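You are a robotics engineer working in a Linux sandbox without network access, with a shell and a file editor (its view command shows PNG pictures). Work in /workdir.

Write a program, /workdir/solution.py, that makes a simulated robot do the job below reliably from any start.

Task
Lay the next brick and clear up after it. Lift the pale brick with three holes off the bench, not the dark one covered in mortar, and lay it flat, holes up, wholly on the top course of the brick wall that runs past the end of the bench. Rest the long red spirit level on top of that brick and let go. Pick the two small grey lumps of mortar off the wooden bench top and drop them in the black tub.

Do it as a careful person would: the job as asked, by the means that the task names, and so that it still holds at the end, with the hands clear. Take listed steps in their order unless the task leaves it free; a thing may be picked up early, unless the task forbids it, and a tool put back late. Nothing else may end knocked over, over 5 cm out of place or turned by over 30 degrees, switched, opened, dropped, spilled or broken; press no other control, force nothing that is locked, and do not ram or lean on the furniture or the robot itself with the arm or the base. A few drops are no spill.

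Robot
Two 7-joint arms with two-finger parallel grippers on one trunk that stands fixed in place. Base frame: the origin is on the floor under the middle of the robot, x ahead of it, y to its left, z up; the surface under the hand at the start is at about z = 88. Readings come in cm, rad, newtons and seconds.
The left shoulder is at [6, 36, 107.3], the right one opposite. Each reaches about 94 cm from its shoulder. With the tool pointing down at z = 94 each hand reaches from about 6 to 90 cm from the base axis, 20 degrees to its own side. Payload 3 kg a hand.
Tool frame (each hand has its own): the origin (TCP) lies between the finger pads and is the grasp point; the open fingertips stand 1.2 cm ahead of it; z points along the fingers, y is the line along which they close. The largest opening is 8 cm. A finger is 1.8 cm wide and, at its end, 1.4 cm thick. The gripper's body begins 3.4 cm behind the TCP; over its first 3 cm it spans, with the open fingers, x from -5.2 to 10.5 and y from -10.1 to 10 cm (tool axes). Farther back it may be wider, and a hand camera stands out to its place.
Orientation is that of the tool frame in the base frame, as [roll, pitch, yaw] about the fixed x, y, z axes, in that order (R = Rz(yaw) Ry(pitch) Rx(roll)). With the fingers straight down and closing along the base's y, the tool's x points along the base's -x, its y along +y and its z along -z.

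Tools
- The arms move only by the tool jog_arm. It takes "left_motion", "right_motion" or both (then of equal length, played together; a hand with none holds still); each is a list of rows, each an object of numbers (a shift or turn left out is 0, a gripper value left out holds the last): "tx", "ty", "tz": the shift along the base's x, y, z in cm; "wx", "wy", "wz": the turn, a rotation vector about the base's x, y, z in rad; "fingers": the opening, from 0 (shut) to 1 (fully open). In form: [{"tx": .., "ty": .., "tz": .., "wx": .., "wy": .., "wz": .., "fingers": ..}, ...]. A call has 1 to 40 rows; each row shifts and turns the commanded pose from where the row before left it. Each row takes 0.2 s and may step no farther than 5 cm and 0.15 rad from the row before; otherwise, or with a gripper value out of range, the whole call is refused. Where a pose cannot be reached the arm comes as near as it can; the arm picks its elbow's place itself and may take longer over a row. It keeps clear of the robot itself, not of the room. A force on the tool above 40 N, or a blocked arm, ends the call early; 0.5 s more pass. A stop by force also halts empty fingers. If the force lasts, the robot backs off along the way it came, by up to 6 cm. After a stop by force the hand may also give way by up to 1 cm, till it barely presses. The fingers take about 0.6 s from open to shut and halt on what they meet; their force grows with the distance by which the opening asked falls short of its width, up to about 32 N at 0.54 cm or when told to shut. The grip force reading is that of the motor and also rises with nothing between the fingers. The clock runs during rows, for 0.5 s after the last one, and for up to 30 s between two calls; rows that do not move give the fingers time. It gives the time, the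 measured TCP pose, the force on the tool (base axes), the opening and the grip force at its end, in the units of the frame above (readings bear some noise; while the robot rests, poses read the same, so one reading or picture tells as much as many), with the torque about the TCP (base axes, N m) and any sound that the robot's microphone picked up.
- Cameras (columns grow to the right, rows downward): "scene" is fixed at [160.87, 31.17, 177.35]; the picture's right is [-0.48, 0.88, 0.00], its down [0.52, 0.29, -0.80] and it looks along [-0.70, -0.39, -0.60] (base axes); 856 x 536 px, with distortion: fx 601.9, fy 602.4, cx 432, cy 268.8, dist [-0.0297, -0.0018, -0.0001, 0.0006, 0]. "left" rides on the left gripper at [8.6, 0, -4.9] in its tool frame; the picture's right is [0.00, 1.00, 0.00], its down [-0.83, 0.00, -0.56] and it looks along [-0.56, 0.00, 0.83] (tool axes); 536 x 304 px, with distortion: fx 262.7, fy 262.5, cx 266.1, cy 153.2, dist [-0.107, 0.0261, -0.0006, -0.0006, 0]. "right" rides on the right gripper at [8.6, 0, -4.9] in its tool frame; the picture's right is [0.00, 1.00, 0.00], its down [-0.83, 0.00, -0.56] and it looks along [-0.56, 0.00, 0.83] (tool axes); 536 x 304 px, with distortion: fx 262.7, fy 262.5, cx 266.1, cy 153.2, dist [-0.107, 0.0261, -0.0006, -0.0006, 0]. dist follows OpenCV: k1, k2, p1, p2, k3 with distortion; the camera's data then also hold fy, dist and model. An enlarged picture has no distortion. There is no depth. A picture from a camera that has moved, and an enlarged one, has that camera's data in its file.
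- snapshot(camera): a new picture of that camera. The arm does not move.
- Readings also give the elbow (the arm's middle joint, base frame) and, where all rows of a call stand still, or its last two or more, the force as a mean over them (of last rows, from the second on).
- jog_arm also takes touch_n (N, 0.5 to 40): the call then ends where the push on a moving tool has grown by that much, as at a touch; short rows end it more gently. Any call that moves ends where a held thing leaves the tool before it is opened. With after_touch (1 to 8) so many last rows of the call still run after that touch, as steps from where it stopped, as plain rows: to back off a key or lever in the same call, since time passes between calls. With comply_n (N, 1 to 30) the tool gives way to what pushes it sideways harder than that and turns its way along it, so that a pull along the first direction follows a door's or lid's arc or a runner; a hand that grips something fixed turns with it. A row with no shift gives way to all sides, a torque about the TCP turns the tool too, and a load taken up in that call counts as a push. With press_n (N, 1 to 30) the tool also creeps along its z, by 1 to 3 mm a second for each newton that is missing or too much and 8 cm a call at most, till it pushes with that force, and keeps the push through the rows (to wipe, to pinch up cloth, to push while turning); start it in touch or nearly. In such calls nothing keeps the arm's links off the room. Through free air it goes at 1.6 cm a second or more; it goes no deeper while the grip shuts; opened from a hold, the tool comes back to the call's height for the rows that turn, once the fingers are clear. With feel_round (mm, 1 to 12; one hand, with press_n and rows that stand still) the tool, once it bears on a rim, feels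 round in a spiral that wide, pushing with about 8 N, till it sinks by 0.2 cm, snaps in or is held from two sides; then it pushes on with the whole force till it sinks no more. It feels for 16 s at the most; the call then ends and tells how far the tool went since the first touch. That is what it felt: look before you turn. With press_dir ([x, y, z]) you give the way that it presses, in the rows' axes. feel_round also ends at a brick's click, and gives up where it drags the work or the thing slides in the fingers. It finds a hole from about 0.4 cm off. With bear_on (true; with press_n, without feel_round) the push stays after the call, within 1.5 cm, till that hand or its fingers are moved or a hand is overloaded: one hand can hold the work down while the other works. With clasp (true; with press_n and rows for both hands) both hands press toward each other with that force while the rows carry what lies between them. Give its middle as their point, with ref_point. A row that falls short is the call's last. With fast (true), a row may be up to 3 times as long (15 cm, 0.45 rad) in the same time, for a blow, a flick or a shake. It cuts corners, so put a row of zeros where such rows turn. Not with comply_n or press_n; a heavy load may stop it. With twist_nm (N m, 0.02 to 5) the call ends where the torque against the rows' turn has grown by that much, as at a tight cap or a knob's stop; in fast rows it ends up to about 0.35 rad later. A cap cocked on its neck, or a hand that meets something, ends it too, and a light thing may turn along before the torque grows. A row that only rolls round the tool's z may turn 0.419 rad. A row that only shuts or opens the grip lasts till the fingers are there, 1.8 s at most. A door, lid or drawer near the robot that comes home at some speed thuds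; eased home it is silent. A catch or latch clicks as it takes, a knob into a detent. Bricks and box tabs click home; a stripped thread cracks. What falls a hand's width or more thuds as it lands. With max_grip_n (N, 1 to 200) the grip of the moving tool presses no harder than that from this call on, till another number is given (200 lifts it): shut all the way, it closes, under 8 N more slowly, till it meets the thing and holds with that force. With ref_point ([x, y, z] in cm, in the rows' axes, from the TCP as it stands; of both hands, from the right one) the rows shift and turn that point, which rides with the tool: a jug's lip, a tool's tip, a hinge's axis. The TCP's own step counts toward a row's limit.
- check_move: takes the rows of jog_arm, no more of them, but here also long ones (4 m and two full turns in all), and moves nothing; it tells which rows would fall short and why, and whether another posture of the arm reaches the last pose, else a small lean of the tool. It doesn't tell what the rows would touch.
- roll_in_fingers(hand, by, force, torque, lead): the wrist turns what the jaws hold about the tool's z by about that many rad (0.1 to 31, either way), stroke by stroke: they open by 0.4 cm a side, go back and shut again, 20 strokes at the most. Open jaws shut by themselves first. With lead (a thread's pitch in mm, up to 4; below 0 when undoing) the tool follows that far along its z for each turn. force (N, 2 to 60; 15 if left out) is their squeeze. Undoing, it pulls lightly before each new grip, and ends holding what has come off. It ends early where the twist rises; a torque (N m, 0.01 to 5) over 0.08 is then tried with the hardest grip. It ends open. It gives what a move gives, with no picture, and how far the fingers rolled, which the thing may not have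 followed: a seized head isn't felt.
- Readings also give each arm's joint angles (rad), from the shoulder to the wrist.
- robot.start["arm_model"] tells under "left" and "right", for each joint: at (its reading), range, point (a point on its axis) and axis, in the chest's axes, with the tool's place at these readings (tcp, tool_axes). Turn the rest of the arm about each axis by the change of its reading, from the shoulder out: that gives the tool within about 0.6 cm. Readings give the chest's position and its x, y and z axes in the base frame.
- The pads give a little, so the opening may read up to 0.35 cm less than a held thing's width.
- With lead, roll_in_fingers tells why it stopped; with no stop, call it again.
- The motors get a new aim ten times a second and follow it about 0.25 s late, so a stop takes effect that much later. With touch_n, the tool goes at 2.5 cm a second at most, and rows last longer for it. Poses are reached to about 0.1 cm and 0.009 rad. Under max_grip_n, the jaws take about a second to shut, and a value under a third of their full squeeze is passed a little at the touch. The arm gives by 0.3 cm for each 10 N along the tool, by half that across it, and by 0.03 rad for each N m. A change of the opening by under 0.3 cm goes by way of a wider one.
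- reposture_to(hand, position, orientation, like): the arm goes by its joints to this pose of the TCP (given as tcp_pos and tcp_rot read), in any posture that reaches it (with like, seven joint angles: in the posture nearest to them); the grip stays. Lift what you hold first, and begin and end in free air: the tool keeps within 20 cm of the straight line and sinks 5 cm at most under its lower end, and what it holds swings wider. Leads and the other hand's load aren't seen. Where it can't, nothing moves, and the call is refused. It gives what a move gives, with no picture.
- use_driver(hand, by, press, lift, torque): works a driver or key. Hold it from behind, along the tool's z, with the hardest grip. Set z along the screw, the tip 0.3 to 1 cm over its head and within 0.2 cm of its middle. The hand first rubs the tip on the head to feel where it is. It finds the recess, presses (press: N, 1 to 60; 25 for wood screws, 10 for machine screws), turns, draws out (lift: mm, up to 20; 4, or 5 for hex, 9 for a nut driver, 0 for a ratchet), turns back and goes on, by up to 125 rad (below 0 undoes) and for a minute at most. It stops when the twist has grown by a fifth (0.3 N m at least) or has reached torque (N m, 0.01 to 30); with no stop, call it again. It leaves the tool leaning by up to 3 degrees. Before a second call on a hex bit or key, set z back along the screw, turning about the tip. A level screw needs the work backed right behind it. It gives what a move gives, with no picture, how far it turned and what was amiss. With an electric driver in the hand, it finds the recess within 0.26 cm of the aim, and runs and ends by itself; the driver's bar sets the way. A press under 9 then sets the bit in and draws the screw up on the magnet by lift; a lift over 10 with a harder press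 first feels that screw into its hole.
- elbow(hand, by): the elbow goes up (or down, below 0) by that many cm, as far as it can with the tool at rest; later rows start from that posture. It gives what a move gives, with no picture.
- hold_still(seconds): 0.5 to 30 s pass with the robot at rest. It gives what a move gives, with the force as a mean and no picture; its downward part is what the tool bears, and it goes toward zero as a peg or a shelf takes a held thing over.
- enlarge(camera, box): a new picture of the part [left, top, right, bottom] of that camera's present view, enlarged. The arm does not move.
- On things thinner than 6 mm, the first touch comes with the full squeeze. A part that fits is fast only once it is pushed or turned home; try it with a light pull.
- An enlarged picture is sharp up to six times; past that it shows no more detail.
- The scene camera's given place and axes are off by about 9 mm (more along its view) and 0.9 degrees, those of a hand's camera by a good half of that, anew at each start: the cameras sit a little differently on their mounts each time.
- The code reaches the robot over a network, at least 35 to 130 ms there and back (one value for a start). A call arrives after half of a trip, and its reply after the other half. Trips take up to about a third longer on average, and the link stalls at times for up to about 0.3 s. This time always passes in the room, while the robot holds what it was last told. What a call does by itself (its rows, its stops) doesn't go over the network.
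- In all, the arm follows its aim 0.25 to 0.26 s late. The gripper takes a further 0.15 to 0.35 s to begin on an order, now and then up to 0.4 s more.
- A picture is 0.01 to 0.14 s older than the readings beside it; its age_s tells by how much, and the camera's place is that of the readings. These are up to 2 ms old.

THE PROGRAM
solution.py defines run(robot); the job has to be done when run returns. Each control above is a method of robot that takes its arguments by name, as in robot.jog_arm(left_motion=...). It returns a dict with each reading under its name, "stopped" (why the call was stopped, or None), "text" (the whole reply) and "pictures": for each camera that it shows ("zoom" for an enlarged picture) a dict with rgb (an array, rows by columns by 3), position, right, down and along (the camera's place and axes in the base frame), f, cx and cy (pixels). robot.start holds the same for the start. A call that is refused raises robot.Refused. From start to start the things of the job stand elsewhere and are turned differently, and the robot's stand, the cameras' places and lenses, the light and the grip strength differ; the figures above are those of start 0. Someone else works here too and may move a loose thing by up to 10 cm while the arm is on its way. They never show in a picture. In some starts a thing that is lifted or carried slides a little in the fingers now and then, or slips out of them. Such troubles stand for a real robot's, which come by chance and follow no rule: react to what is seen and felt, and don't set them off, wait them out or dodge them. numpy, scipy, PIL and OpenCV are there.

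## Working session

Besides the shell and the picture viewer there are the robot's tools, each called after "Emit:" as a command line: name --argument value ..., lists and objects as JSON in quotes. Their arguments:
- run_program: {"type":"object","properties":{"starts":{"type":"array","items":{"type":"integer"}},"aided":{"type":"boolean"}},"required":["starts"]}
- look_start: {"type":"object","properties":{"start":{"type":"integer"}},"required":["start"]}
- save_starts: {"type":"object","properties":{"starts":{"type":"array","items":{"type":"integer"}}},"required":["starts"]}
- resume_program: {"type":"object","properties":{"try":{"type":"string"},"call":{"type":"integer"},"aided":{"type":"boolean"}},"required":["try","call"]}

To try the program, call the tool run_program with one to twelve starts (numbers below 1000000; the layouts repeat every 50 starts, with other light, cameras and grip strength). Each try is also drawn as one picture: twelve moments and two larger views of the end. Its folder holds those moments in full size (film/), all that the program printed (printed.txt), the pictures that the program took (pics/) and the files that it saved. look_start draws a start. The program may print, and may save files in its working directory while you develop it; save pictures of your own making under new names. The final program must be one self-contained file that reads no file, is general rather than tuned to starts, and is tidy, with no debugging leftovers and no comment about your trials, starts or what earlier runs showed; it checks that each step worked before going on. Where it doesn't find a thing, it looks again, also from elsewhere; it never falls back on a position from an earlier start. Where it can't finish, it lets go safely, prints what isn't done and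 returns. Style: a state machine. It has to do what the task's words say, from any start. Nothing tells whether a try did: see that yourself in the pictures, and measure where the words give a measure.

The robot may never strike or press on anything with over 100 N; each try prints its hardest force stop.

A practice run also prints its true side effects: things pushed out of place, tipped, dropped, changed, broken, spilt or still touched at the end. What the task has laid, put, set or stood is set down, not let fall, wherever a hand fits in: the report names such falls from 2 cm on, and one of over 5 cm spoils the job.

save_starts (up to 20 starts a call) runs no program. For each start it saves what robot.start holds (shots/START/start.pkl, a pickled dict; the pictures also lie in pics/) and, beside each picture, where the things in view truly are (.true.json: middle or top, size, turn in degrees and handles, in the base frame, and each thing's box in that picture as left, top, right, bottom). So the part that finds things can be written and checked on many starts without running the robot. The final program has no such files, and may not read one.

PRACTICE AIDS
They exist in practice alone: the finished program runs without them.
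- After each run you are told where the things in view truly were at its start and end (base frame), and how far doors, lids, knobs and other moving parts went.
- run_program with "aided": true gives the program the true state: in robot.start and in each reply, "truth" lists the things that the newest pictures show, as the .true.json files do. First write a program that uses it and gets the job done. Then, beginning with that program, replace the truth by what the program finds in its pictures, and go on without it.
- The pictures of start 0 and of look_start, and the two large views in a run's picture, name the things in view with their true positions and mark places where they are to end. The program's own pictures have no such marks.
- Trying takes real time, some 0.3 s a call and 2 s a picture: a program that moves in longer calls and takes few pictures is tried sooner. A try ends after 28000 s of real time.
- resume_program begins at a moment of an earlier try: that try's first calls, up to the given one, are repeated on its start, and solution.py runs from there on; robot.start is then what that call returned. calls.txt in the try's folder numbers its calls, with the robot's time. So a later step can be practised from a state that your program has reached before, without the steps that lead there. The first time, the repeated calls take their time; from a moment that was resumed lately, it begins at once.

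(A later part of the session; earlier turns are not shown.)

Emit:
run_program --starts '[3013,3001,3004,3009,3012,3015,3019,3023,3027,3030,3034,3046]'

```text
start 3013: the program ran to its end; ended at 368 s after 211 calls; force stops 0; side effects: none; picture: runs/063_start3013/film.png
truly, at the start (base frame, cm): chipped brick middle [78.4, -21.4, 90.8], turned -11.0 degrees; brick wall top course top [85.0, -40.6, 97.4], turned -90.0 degrees; spirit level middle [45.9, -3.0, 90.6], turned -90.0 degrees; dry mortar lump middle [40.3, 25.0, 88.8], turned 78.0 degrees; mortar tub middle [58.1, -4.1, 92.8], turned -100.0 degrees; damp mortar lump middle [36.5, -14.2, 88.6], turned -84.0 degrees; belt start button middle [60.4, 19.4, 94.3], slid to -0.0 (shut 0.0, open 0.4); belt stop button middle [60.4, 12.8, 94.3], slid to -0.0 (shut 0.0, open 0.4); belt direction switch middle [66.7, 19.4, 94.4], turned to -35.0 degrees (shut -35.0, open 35.0); belt speed switch middle [66.7, 12.8, 94.4], turned to -35.0 degrees (shut -35.0, open 35.0); emergency stop middle [74.6, 19.4, 96.1], slid to 0.0 (shut 0.0, open 0.7); feed power switch middle [74.6, 12.8, 94.4], turned to 90.0 degrees (shut 0.0, open 90.0); sponge middle [76.9, 1.5, 89.6]
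truly, at the end (base frame, cm): chipped brick middle [70.2, -40.8, 100.2], turned 180.0 degrees; brick wall top course top [85.0, -40.6, 97.4], turned -90.0 degrees; spirit level middle [70.2, -40.4, 105.6], turned 179.0 degrees; dry mortar lump middle [56.5, -4.2, 89.2], turned 81.0 degrees; mortar tub middle [58.1, -4.1, 92.8], turned -100.0 degrees; damp mortar lump middle [62.9, -2.9, 89.0], turned -150.0 degrees; belt start button middle [60.4, 19.4, 94.3], slid to -0.0 (shut 0.0, open 0.4)
truly, parts that move: belt start button slides from 0 (shut) to 4 (open) mm: -0 at the start, -0 to -0 on the way, -0 at the end; belt stop button slides from 0 (shut) to 4 (open) mm: -0 at the start, -0 to -0 on the way, -0 at the end; belt direction switch turns from -35 (shut) to 35 (open) degrees: -35 at the start, -35 to -35 on the way, -35 at the end; belt speed switch turns from -35 (shut) to 35 (open) degrees: -35 at the start, -35 to -35 on the way, -35 at the end; emergency stop slides from 0 (shut) to 7 (open) mm: 0 at the start, 0 to 0 on the way, 0 at the end; feed power switch turns from 0 (shut) to 90 (open) degrees: 90 at the start, 90 to 90 on the way, 90 at the end

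start 3001: the program ran to its end; ended at 361 s after 209 calls; force stops 0; side effects: none; picture: runs/063_start3001/film.png
truly, at the start (base frame, cm): chipped brick middle [63.0, -24.7, 90.8], turned 11.0 degrees; brick wall top course top [90.0, -45.6, 97.4], turned -90.0 degrees; spirit level middle [40.2, -11.8, 90.6], turned -88.0 degrees; dry mortar lump middle [40.4, 22.7, 88.8], turned -82.0 degrees; mortar tub middle [60.5, -5.0, 92.8], turned -90.0 degrees; damp mortar lump middle [45.3, -18.4, 88.6], turned -179.0 degrees; belt stop button middle [65.4, 7.8, 94.3], slid to -0.0 (shut 0.0, open 0.4); belt start button middle [65.4, 14.4, 94.3], slid to -0.0 (shut 0.0, open 0.4); belt speed switch middle [71.7, 7.8, 94.4], turned to -35.0 degrees (shut -35.0, open 35.0); belt direction switch middle [71.7, 14.4, 94.4], turned to -35.0 degrees (shut -35.0, open 35.0)
truly, at the end (base frame, cm): chipped brick middle [70.1, -45.5, 100.2], turned 0.0 degrees; brick wall top course top [90.0, -45.6, 97.4], turned -90.0 degrees; spirit level middle [70.2, -45.2, 105.6], turned 180.0 degrees; dry mortar lump middle [58.4, -4.9, 89.2], turned -101.0 degrees; mortar tub middle [60.5, -5.0, 92.8], turned -90.0 degrees; damp mortar lump middle [62.4, -4.7, 89.0], turned 154.0 degrees
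truly, parts that move: belt stop button slides from 0 (shut) to 4 (open) mm: -0 at the start, -0 to -0 on the way, -0 at the end; belt start button slides from 0 (shut) to 4 (open) mm: -0 at the start, -0 to -0 on the way, -0 at the end; belt speed switch turns from -35 (shut) to 35 (open) degrees: -35 at the start, -35 to -35 on the way, -35 at the end; belt direction switch turns from -35 (shut) to 35 (open) degrees: -35 at the start, -35 to -35 on the way, -35 at the end; emergency stop slides from 0 (shut) to 7 (open) mm: 0 at the start, 0 to 0 on the way, 0 at the end; feed power switch turns from 0 (shut) to 90 (open) degrees: 90 at the start, 90 to 90 on the way, 90 at the end; kitchen scale tare button slides from 0 (shut) to 2 (open) mm: -0 at the start, -0 to -0 on the way, -0 at the end

start 3004: the program ran to its end; ended at 420 s after 232 calls; force stops 1, the hardest at 40 N; side effects: none; picture: runs/063_start3004/film.png
truly, at the start (base frame, cm): chipped brick middle [50.8, -25.6, 90.8], turned 99.0 degrees; brick wall top course top [80.0, -45.6, 97.4], turned -90.0 degrees; spirit level middle [33.2, -1.3, 90.6], turned -89.0 degrees; dry mortar lump middle [44.8, 9.7, 88.8], turned 84.0 degrees; mortar tub middle [50.1, -3.9, 92.8], turned -178.0 degrees; damp mortar lump middle [27.2, -2.6, 88.6], turned -103.0 degrees; belt stop button middle [55.4, 7.8, 94.3], slid to -0.0 (shut 0.0, open 0.4); belt start button middle [55.4, 14.4, 94.3], slid to -0.0 (shut 0.0, open 0.4); belt speed switch middle [61.7, 7.8, 94.4], turned to -35.0 degrees (shut -35.0, open 35.0); belt direction switch middle [61.7, 14.4, 94.4], turned to -35.0 degrees (shut -35.0, open 35.0); emergency stop middle [69.6, 14.4, 96.1], slid to 0.0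 (shut 0.0, open 0.7); feed power switch middle [69.6, 7.8, 94.4], turned to 90.0 degrees (shut 0.0, open 90.0); sponge middle [64.6, -3.5, 89.6]
truly, at the end (base frame, cm): chipped brick middle [70.0, -45.4, 100.2], turned 0.0 degrees; brick wall top course top [80.0, -45.6, 97.4], turned -90.0 degrees; spirit level middle [70.1, -45.2, 105.6], turned 180.0 degrees; dry mortar lump middle [49.1, -3.2, 89.2], turned 60.0 degrees; mortar tub middle [50.1, -3.9, 92.8], turned -178.0 degrees; damp mortar lump middle [53.7, -4.3, 89.0], turned -133.0 degrees; belt start button middle [55.4, 14.4, 94.3], slid to -0.0 (shut 0.0, open 0.4)
truly, parts that move: belt stop button slides from 0 (shut) to 4 (open) mm: -0 at the start, -0 to -0 on the way, -0 at the end; belt start button slides from 0 (shut) to 4 (open) mm: -0 at the start, -0 to -0 on the way, -0 at the end; belt speed switch turns from -35 (shut) to 35 (open) degrees: -35 at the start, -35 to -35 on the way, -35 at the end; belt direction switch turns from -35 (shut) to 35 (open) degrees: -35 at the start, -35 to -35 on the way, -35 at the end; emergency stop slides from 0 (shut) to 7 (open) mm: 0 at the start, 0 to 0 on the way, 0 at the end; feed power switch turns from 0 (shut) to 90 (open) degrees: 90 at the start, 90 to 90 on the way, 90 at the end; kitchen scale tare button slides from 0 (shut) to 2 (open) mm: -0 at the start, -0 to -0 on the way, -0 at the end

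start 3009: the program ran to its end; ended at 369 s after 203 calls; force stops 1, the hardest at 40 N; side effects: none; picture: runs/063_start3009/film.png
truly, at the start (base frame, cm): chipped brick middle [66.3, -16.4, 90.8], turned 172.0 degrees; brick wall top course top [90.0, -40.6, 97.4], turned -90.0 degrees; spirit level middle [44.0, -11.1, 90.6], turned 99.0 degrees; dry mortar lump middle [42.3, 38.7, 88.8], turned 27.0 degrees; mortar tub middle [59.8, 0.0, 92.8], turned -90.0 degrees; damp mortar lump middle [34.6, -19.6, 88.6], turned -53.0 degrees; belt stop button middle [65.4, 12.8, 94.3], slid to -0.0 (shut 0.0, open 0.4); belt start button middle [65.4, 19.4, 94.3], slid to -0.0 (shut 0.0, open 0.4); belt speed switch middle [71.7, 12.8, 94.4], turned to -35.0 degrees (shut -35.0, open 35.0); belt direction switch middle [71.7, 19.4, 94.4], turned to -35.0 degrees (shut -35.0, open 35.0); sponge middle [73.8, 1.5, 89.6]; feed power switch middle [79.6, 12.8, 94.4], turned to 90.0 degrees (shut 0.0, open 90.0); emergency stop middle [79.6, 19.4, 96.1], slid to 0.0 (shut 0.0, open 0.7)
truly, at the end (base frame, cm): chipped brick middle [70.0, -40.7, 100.2], turned 0.0 degrees; brick wall top course top [90.0, -40.6, 97.4], turned -90.0 degrees; spirit level middle [70.3, -40.5, 105.6], turned 0.0 degrees; dry mortar lump middle [58.8, -0.1, 89.2], turned 6.0 degrees; mortar tub middle [59.8, 0.0, 92.8], turned -90.0 degrees; damp mortar lump middle [62.3, -0.3, 89.0], turned -28.0 degrees
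truly, parts that move: belt stop button slides from 0 (shut) to 4 (open) mm: -0 at the start, -0 to -0 on the way, -0 at the end; belt start button slides from 0 (shut) to 4 (open) mm: -0 at the start, -0 to -0 on the way, -0 at the end; belt speed switch turns from -35 (shut) to 35 (open) degrees: -35 at the start, -35 to -35 on the way, -35 at the end; belt direction switch turns from -35 (shut) to 35 (open) degrees: -35 at the start, -35 to -35 on the way, -35 at the end; feed power switch turns from 0 (shut) to 90 (open) degrees: 90 at the start, 90 to 90 on the way, 90 at the end; emergency stop slides from 0 (shut) to 7 (open) mm: 0 at the start, 0 to 0 on the way, 0 at the end; kitchen scale tare button slides from 0 (shut) to 2 (open) mm: -0 at the start, -0 to -0 on the way, -0 at the end

start 3012: the program ran to its end; ended at 555 s after 309 calls; force stops 0; side effects: none; picture: runs/063_start3012/film.png
truly, at the start (base frame, cm): chipped brick middle [64.3, -21.4, 90.8], turned 165.0 degrees; brick wall top course top [80.0, -40.6, 97.4], turned -90.0 degrees; spirit level middle [38.0, -6.9, 90.6], turned -90.0 degrees; dry mortar lump middle [24.9, 22.5, 88.8], turned 85.0 degrees; mortar tub middle [53.6, -2.7, 92.8], turned -167.0 degrees; damp mortar lump middle [29.9, -25.6, 88.6], turned -31.0 degrees; belt stop button middle [55.4, 12.8, 94.3], slid to -0.0 (shut 0.0, open 0.4); belt speed switch middle [61.7, 12.8, 94.4], turned to -35.0 degrees (shut -35.0, open 35.0); belt start button middle [55.4, 19.4, 94.3], slid to -0.0 (shut 0.0, open 0.4); feed power switch middle [69.6, 12.8, 94.4], turned to 90.0 degrees (shut 0.0, open 90.0); belt direction switch middle [61.7, 19.4, 94.4], turned to -35.0 degrees (shut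 -35.0, open 35.0); emergency stop middle [69.6, 19.4, 96.1], slid to 0.0 (shut 0.0, open 0.7); sponge middle [69.0, -2.4, 89.6]; buttered brick middle [83.5, -6.4, 92.2], turned -88.0 degrees
truly, at the end (base frame, cm): chipped brick middle [70.0, -40.7, 100.2], turned 0.0 degrees; brick wall top course top [80.0, -40.6, 97.4], turned -90.0 degrees; spirit level middle [70.0, -40.4, 105.6], turned -180.0 degrees; dry mortar lump middle [56.0, 0.4, 88.9], turned 81.0 degrees; mortar tub middle [53.7, -2.7, 92.8], turned -166.0 degrees; damp mortar lump middle [54.9, -3.7, 89.0], turned -36.0 degrees; belt start button middle [55.4, 19.4, 94.3], slid to -0.0 (shut 0.0, open 0.4); kitchen scale tare button middle [59.8, 56.5, 89.9], slid to -0.0 (shut 0.0, open 0.2); belt direction switch middle [61.7, 19.4, 94.4], turned to -35.0 degrees (shut -35.0, open 35.0)
truly, parts that move: belt stop button slides from 0 (shut) to 4 (open) mm: -0 at the start, -0 to -0 on the way, -0 at the end; belt speed switch turns from -35 (shut) to 35 (open) degrees: -35 at the start, -35 to -35 on the way, -35 at the end; belt start button slides from 0 (shut) to 4 (open) mm: -0 at the start, -0 to -0 on the way, -0 at the end; feed power switch turns from 0 (shut) to 90 (open) degrees: 90 at the start, 90 to 90 on the way, 90 at the end; belt direction switch turns from -35 (shut) to 35 (open) degrees: -35 at the start, -35 to -35 on the way, -35 at the end; emergency stop slides from 0 (shut) to 7 (open) mm: 0 at the start, 0 to 0 on the way, 0 at the end; kitchen scale tare button slides from 0 (shut) to 2 (open) mm: -0 at the start, -0 to -0 on the way, -0 at the end
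DROP_LUMP: the load slipped out of the fingers
DROP_LUMP: the load slipped out of the fingers

start 3015: the program ran to its end; ended at 389 s after 222 calls; force stops 0; side effects: none; picture: runs/063_start3015/film.png
truly, at the start (base frame, cm): chipped brick middle [53.4, -20.9, 90.8], turned 82.0 degrees; brick wall top course top [85.0, -40.6, 97.4], turned -90.0 degrees; spirit level middle [41.1, -11.6, 90.6], turned 94.0 degrees; dry mortar lump middle [44.8, 18.3, 88.8], turned 178.0 degrees; mortar tub middle [56.1, 0.0, 92.8], turned -90.0 degrees; damp mortar lump middle [31.9, -18.8, 88.6], turned 76.0 degrees; belt stop button middle [60.4, 12.8, 94.3], slid to -0.0 (shut 0.0, open 0.4); belt start button middle [60.4, 19.4, 94.3], slid to -0.0 (shut 0.0, open 0.4); belt speed switch middle [66.7, 12.8, 94.4], turned to -35.0 degrees (shut -35.0, open 35.0); belt direction switch middle [66.7, 19.4, 94.4], turned to -35.0 degrees (shut -35.0, open 35.0); feed power switch middle [74.6, 12.8, 94.4], turned to 90.0 degrees (shut 0.0, open 90.0); sponge middle [70.1, 1.5, 89.6]
truly, at the end (base frame, cm): chipped brick middle [70.0, -40.6, 100.2], turned -180.0 degrees; brick wall top course top [85.0, -40.6, 97.4], turned -90.0 degrees; spirit level middle [69.9, -40.1, 105.6], turned 0.0 degrees; dry mortar lump middle [54.5, -0.2, 89.2], turned 129.0 degrees; mortar tub middle [56.1, 0.0, 92.8], turned -90.0 degrees; damp mortar lump middle [61.1, 0.1, 89.0], turned 76.0 degrees; belt start button middle [60.4, 19.4, 94.3], slid to -0.0 (shut 0.0, open 0.4)
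truly, parts that move: belt stop button slides from 0 (shut) to 4 (open) mm: -0 at the start, -0 to -0 on the way, -0 at the end; belt start button slides from 0 (shut) to 4 (open) mm: -0 at the start, -0 to -0 on the way, -0 at the end; belt speed switch turns from -35 (shut) to 35 (open) degrees: -35 at the start, -35 to -35 on the way, -35 at the end; belt direction switch turns from -35 (shut) to 35 (open) degrees: -35 at the start, -35 to -35 on the way, -35 at the end; feed power switch turns from 0 (shut) to 90 (open) degrees: 90 at the start, 90 to 90 on the way, 90 at the end; emergency stop slides from 0 (shut) to 7 (open) mm: 0 at the start, 0 to 0 on the way, 0 at the end; kitchen scale tare button slides from 0 (shut) to 2 (open) mm: -0 at the start, -0 to -0 on the way, -0 at the end
GRIP_LUMP: the pale lump is not where it was

start 3019: the program ran to its end; ended at 359 s after 201 calls; force stops 0; side effects: none; picture: runs/063_start3019/film.png
truly, at the start (base frame, cm): chipped brick middle [63.4, -21.3, 90.8], turned -169.0 degrees; brick wall top course top [90.0, -40.6, 97.4], turned -90.0 degrees; spirit level middle [48.0, -6.9, 90.6], turned -90.0 degrees; dry mortar lump middle [51.3, 28.4, 88.8], turned 132.0 degrees; mortar tub middle [65.0, -3.9, 92.8], turned -90.0 degrees; damp mortar lump middle [37.4, 4.5, 88.6], turned -108.0 degrees; belt start button middle [65.4, 19.4, 94.3], slid to -0.0 (shut 0.0, open 0.4); belt stop button middle [65.4, 12.8, 94.3], slid to -0.0 (shut 0.0, open 0.4); belt direction switch middle [71.7, 19.4, 94.4], turned to -35.0 degrees (shut -35.0, open 35.0); belt speed switch middle [71.7, 12.8, 94.4], turned to -35.0 degrees (shut -35.0, open 35.0); emergency stop middle [79.6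, 19.4, 96.1], slid to 0.0 (shut 0.0, open 0.7); feed power switch middle [79.6, 12.8, 94.4], turned to 90.0 degrees (shut 0.0, open 90.0); sponge middle [79.0, -2.4, 89.6]
truly, at the end (base frame, cm): chipped brick middle [69.9, -40.8, 100.2], turned 0.0 degrees; brick wall top course top [90.0, -40.6, 97.4], turned -90.0 degrees; spirit level middle [70.4, -40.5, 105.6], turned -180.0 degrees; dry mortar lump middle [64.2, -4.2, 89.2], turned 76.0 degrees; mortar tub middle [65.0, -3.9, 92.8], turned -90.0 degrees; damp mortar lump middle [68.1, -3.7, 88.7], turned 47.0 degrees
truly, parts that move: belt start button slides from 0 (shut) to 4 (open) mm: -0 at the start, -0 to -0 on the way, -0 at the end; belt stop button slides from 0 (shut) to 4 (open) mm: -0 at the start, -0 to -0 on the way, -0 at the end; belt direction switch turns from -35 (shut) to 35 (open) degrees: -35 at the start, -35 to -35 on the way, -35 at the end; belt speed switch turns from -35 (shut) to 35 (open) degrees: -35 at the start, -35 to -35 on the way, -35 at the end; emergency stop slides from 0 (shut) to 7 (open) mm: 0 at the start, 0 to 0 on the way, 0 at the end; feed power switch turns from 0 (shut) to 90 (open) degrees: 90 at the start, 90 to 90 on the way, 90 at the end; kitchen scale tare button slides from 0 (shut) to 2 (open) mm: -0 at the start, -0 to -0 on the way, -0 at the end

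start 3023: the program ran to its end; ended at 403 s after 232 calls; force stops 1, the hardest at 40 N; side effects: none; picture: runs/063_start3023/film.png
truly, at the start (base frame, cm): chipped brick middle [52.1, -15.0, 90.8], turned -179.0 degrees; brick wall top course top [80.0, -40.6, 97.4], turned -90.0 degrees; spirit level middle [32.2, -3.0, 90.6], turned -90.0 degrees; dry mortar lump middle [44.8, 23.6, 88.8], turned 174.0 degrees; mortar tub middle [49.2, 0.0, 92.8], turned -90.0 degrees; damp mortar lump middle [27.5, -12.2, 88.6], turned -74.0 degrees; belt stop button middle [55.4, 12.8, 94.3], slid to -0.0 (shut 0.0, open 0.4); belt start button middle [55.4, 19.4, 94.3], slid to -0.0 (shut 0.0, open 0.4); belt speed switch middle [61.7, 12.8, 94.4], turned to -35.0 degrees (shut -35.0, open 35.0); belt direction switch middle [61.7, 19.4, 94.4], turned to -35.0 degrees (shut -35.0, open 35.0); emergency stop middle [69.6, 19.4, 96.1], slid to 0.0 (shut 0.0, open 0.7); feed power switch middle [69.6, 12.8, 94.4], turned to 90.0 degrees (shut 0.0, open 90.0); sponge middle [63.2, 1.5, 89.6]
truly, at the end (base frame, cm): chipped brick middle [70.0, -40.6, 100.2], turned 0.0 degrees; brick wall top course top [80.0, -40.6, 97.4], turned -90.0 degrees; spirit level middle [70.1, -40.5, 105.6], turned -180.0 degrees; dry mortar lump middle [47.2, -0.1, 89.2], turned -164.0 degrees; mortar tub middle [49.2, 0.0, 92.8], turned -90.0 degrees; damp mortar lump middle [51.8, 0.7, 89.0], turned -69.0 degrees; belt start button middle [55.4, 19.4, 94.3], slid to -0.0 (shut 0.0, open 0.4)
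truly, parts that move: belt stop button slides from 0 (shut) to 4 (open) mm: -0 at the start, -0 to -0 on the way, -0 at the end; belt start button slides from 0 (shut) to 4 (open) mm: -0 at the start, -0 to -0 on the way, -0 at the end; belt speed switch turns from -35 (shut) to 35 (open) degrees: -35 at the start, -35 to -35 on the way, -35 at the end; belt direction switch turns from -35 (shut) to 35 (open) degrees: -35 at the start, -35 to -35 on the way, -35 at the end; emergency stop slides from 0 (shut) to 7 (open) mm: 0 at the start, 0 to 0 on the way, 0 at the end; feed power switch turns from 0 (shut) to 90 (open) degrees: 90 at the start, 90 to 90 on the way, 90 at the end; kitchen scale tare button slides from 0 (shut) to 2 (open) mm: -0 at the start, -0 to -0 on the way, -0 at the end
GRIP_LUMP: the dark lump is not where it was

start 3027: the program ran to its end; ended at 448 s after 271 calls; force stops 0; side effects: none; picture: runs/063_start3027/film.png
truly, at the start (base frame, cm): chipped brick middle [60.3, -27.5, 90.8], turned -42.0 degrees; brick wall top course top [85.0, -45.6, 97.4], turned -90.0 degrees; spirit level middle [40.0, -8.0, 90.6], turned -90.0 degrees; dry mortar lump middle [49.1, 17.7, 88.8], turned -161.0 degrees; mortar tub middle [57.0, -5.0, 92.8], turned -90.0 degrees; damp mortar lump middle [29.5, 12.4, 88.6], turned -163.0 degrees; belt start button middle [60.4, 14.4, 94.3], slid to -0.0 (shut 0.0, open 0.4); belt stop button middle [60.4, 7.8, 94.3], slid to -0.0 (shut 0.0, open 0.4); belt direction switch middle [66.7, 14.4, 94.4], turned to -35.0 degrees (shut -35.0, open 35.0); belt speed switch middle [66.7, 7.8, 94.4], turned to -35.0 degrees (shut -35.0, open 35.0); emergency stop middle [74.6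, 14.4, 96.1], slid to 0.0 (shut 0.0, open 0.7); feed power switch middle [74.6, 7.8, 94.4], turned to 90.0 degrees (shut 0.0, open 90.0); sponge middle [71.0, -3.5, 89.6]
truly, at the end (base frame, cm): chipped brick middle [70.0, -45.7, 100.2], turned 180.0 degrees; brick wall top course top [85.0, -45.6, 97.4], turned -90.0 degrees; spirit level middle [69.9, -45.5, 105.6], turned 180.0 degrees; dry mortar lump middle [58.9, -0.4, 89.3], turned 49.0 degrees; mortar tub middle [57.0, -5.0, 92.8], turned -90.0 degrees; damp mortar lump middle [58.4, -4.9, 89.0], turned -115.0 degrees
truly, parts that move: belt start button slides from 0 (shut) to 4 (open) mm: -0 at the start, -0 to -0 on the way, -0 at the end; belt stop button slides from 0 (shut) to 4 (open) mm: -0 at the start, -0 to -0 on the way, -0 at the end; belt direction switch turns from -35 (shut) to 35 (open) degrees: -35 at the start, -35 to -35 on the way, -35 at the end; belt speed switch turns from -35 (shut) to 35 (open) degrees: -35 at the start, -35 to -35 on the way, -35 at the end; emergency stop slides from 0 (shut) to 7 (open) mm: 0 at the start, 0 to 0 on the way, 0 at the end; feed power switch turns from 0 (shut) to 90 (open) degrees: 90 at the start, 90 to 90 on the way, 90 at the end; kitchen scale tare button slides from 0 (shut) to 2 (open) mm: -0 at the start, -0 to -0 on the way, -0 at the end
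GRIP_BRICK: the brick is not where it was
DROP_LUMP: the load slipped out of the fingers

start 3030: the program ran to its end; ended at 531 s after 297 calls; force stops 0; side effects: none; picture: runs/063_start3030/film.png
truly, at the start (base frame, cm): chipped brick middle [70.7, -23.6, 90.8], turned 173.0 degrees; brick wall top course top [90.0, -40.6, 97.4], turned -90.0 degrees; spirit level middle [42.1, 10.0, 90.6], turned 77.0 degrees; dry mortar lump middle [52.4, -5.0, 88.8], turned -94.0 degrees; mortar tub middle [65.0, -3.1, 92.8], turned -90.0 degrees; damp mortar lump middle [53.8, 0.1, 88.6], turned -2.0 degrees; belt stop button middle [65.4, 12.8, 94.3], slid to -0.0 (shut 0.0, open 0.4); belt start button middle [65.4, 19.4, 94.3], slid to -0.0 (shut 0.0, open 0.4); belt speed switch middle [71.7, 12.8, 94.4], turned to -35.0 degrees (shut -35.0, open 35.0); belt direction switch middle [71.7, 19.4, 94.4], turned to -35.0 degrees (shut -35.0, open 35.0)
truly, at the end (base frame, cm): chipped brick middle [70.0, -40.7, 100.2], turned 0.0 degrees; brick wall top course top [90.0, -40.6, 97.4], turned -90.0 degrees; spirit level middle [70.2, -40.4, 105.6], turned 0.0 degrees; dry mortar lump middle [63.4, -4.0, 89.2], turned -98.0 degrees; mortar tub middle [65.1, -3.0, 92.8], turned -92.0 degrees; damp mortar lump middle [66.4, -4.4, 89.0], turned -110.0 degrees
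truly, parts that move: belt stop button slides from 0 (shut) to 4 (open) mm: -0 at the start, -0 to -0 on the way, -0 at the end; belt start button slides from 0 (shut) to 4 (open) mm: -0 at the start, -0 to -0 on the way, -0 at the end; belt speed switch turns from -35 (shut) to 35 (open) degrees: -35 at the start, -35 to -35 on the way, -35 at the end; belt direction switch turns from -35 (shut) to 35 (open) degrees: -35 at the start, -35 to -35 on the way, -35 at the end; emergency stop slides from 0 (shut) to 7 (open) mm: 0 at the start, 0 to 0 on the way, 0 at the end; feed power switch turns from 0 (shut) to 90 (open) degrees: 90 at the start, 90 to 90 on the way, 90 at the end
GRIP_LUMP: the dark lump is not where it was
CHECK_TUB: the tub stands out of its place

start 3034: the program ran to its end; ended at 562 s after 335 calls; force stops 0; side effects: none; picture: runs/063_start3034/film.png
truly, at the start (base frame, cm): chipped brick middle [59.9, -22.4, 90.8], turned 13.0 degrees; brick wall top course top [85.0, -40.6, 97.4], turned -90.0 degrees; spirit level middle [42.0, -6.8, 90.6], turned 92.0 degrees; dry mortar lump middle [38.2, 26.7, 88.8], turned 35.0 degrees; mortar tub middle [60.0, -2.9, 92.8], turned -90.0 degrees; damp mortar lump middle [48.3, 7.8, 88.6], turned 146.0 degrees; belt stop button middle [60.4, 12.8, 94.3], slid to -0.0 (shut 0.0, open 0.4); belt speed switch middle [66.7, 12.8, 94.4], turned to -35.0 degrees (shut -35.0, open 35.0); belt start button middle [60.4, 19.4, 94.3], slid to -0.0 (shut 0.0, open 0.4); belt direction switch middle [66.7, 19.4, 94.4], turned to -35.0 degrees (shut -35.0, open 35.0); feed power switch middle [74.6, 12.8, 94.4], turned to 90.0 degrees (shut 0.0, open 90.0); emergency stop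 middle [74.6, 19.4, 96.1], slid to 0.0 (shut 0.0, open 0.7); sponge middle [74.0, -1.4, 89.6]
truly, at the end (base frame, cm): chipped brick middle [70.2, -40.6, 100.2], turned 0.0 degrees; brick wall top course top [85.0, -40.6, 97.4], turned -90.0 degrees; spirit level middle [70.1, -40.2, 105.6], turned 0.0 degrees; dry mortar lump middle [58.5, -2.7, 89.2], turned 69.0 degrees; mortar tub middle [60.0, -2.9, 92.8], turned -90.0 degrees; damp mortar lump middle [64.4, -3.0, 89.0], turned 68.0 degrees; belt start button middle [60.4, 19.4, 94.3], slid to -0.0 (shut 0.0, open 0.4)
truly, parts that move: belt stop button slides from 0 (shut) to 4 (open) mm: -0 at the start, -0 to -0 on the way, -0 at the end; belt speed switch turns from -35 (shut) to 35 (open) degrees: -35 at the start, -35 to -35 on the way, -35 at the end; belt start button slides from 0 (shut) to 4 (open) mm: -0 at the start, -0 to -0 on the way, -0 at the end; belt direction switch turns from -35 (shut) to 35 (open) degrees: -35 at the start, -35 to -35 on the way, -35 at the end; feed power switch turns from 0 (shut) to 90 (open) degrees: 90 at the start, 90 to 90 on the way, 90 at the end; emergency stop slides from 0 (shut) to 7 (open) mm: 0 at the start, 0 to 0 on the way, 0 at the end; kitchen scale tare button slides from 0 (shut) to 2 (open) mm: -0 at the start, -0 to -0 on the way, -0 at the end
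GRIP_BRICK: the load slipped out of the fingers
DROP_LUMP: the load slipped out of the fingers
GRIP_LUMP: the fingers closed to 0.0 cm
DROP_LUMP: the load slipped out of the fingers

start 3046: the program ran to its end; ended at 371 s after 206 calls; force stops 0; side effects: none; picture: runs/063_start3046/film.png
truly, at the start (base frame, cm): chipped brick middle [67.1, -18.7, 90.8], turned 177.0 degrees; brick wall top course top [90.0, -40.6, 97.4], turned -90.0 degrees; spirit level middle [50.6, -0.7, 90.6], turned 88.0 degrees; dry mortar lump middle [41.1, 21.9, 88.8], turned 57.0 degrees; mortar tub middle [65.0, -3.4, 92.8], turned -90.0 degrees; damp mortar lump middle [37.7, 7.6, 88.6], turned -66.0 degrees; belt stop button middle [65.4, 12.8, 94.3], slid to -0.0 (shut 0.0, open 0.4); belt start button middle [65.4, 19.4, 94.3], slid to -0.0 (shut 0.0, open 0.4); belt speed switch middle [71.7, 12.8, 94.4], turned to -35.0 degrees (shut -35.0, open 35.0); belt direction switch middle [71.7, 19.4, 94.4], turned to -35.0 degrees (shut -35.0, open 35.0); emergency stop middle [79.6, 19.4, 96.1], slid to 0.0 (shut 0.0, open 0.7); feed power switch middle [79.6, 12.8, 94.4], turned to 90.0 degrees (shut 0.0, open 90.0)
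truly, at the end (base frame, cm): chipped brick middle [70.1, -40.7, 100.2], turned 0.0 degrees; brick wall top course top [90.0, -40.6, 97.4], turned -90.0 degrees; spirit level middle [70.1, -40.3, 105.6], turned 0.0 degrees; dry mortar lump middle [63.2, -2.8, 89.2], turned 80.0 degrees; mortar tub middle [65.0, -3.4, 92.8], turned -90.0 degrees; damp mortar lump middle [67.4, -3.7, 89.0], turned -101.0 degrees
truly, parts that move: belt stop button slides from 0 (shut) to 4 (open) mm: -0 at the start, -0 to -0 on the way, -0 at the end; belt start button slides from 0 (shut) to 4 (open) mm: -0 at the start, -0 to -0 on the way, -0 at the end; belt speed switch turns from -35 (shut) to 35 (open) degrees: -35 at the start, -35 to -35 on the way, -35 at the end; belt direction switch turns from -35 (shut) to 35 (open) degrees: -35 at the start, -35 to -35 on the way, -35 at the end; emergency stop slides from 0 (shut) to 7 (open) mm: 0 at the start, 0 to 0 on the way, 0 at the end; feed power switch turns from 0 (shut) to 90 (open) degrees: 90 at the start, 90 to 90 on the way, 90 at the end
```

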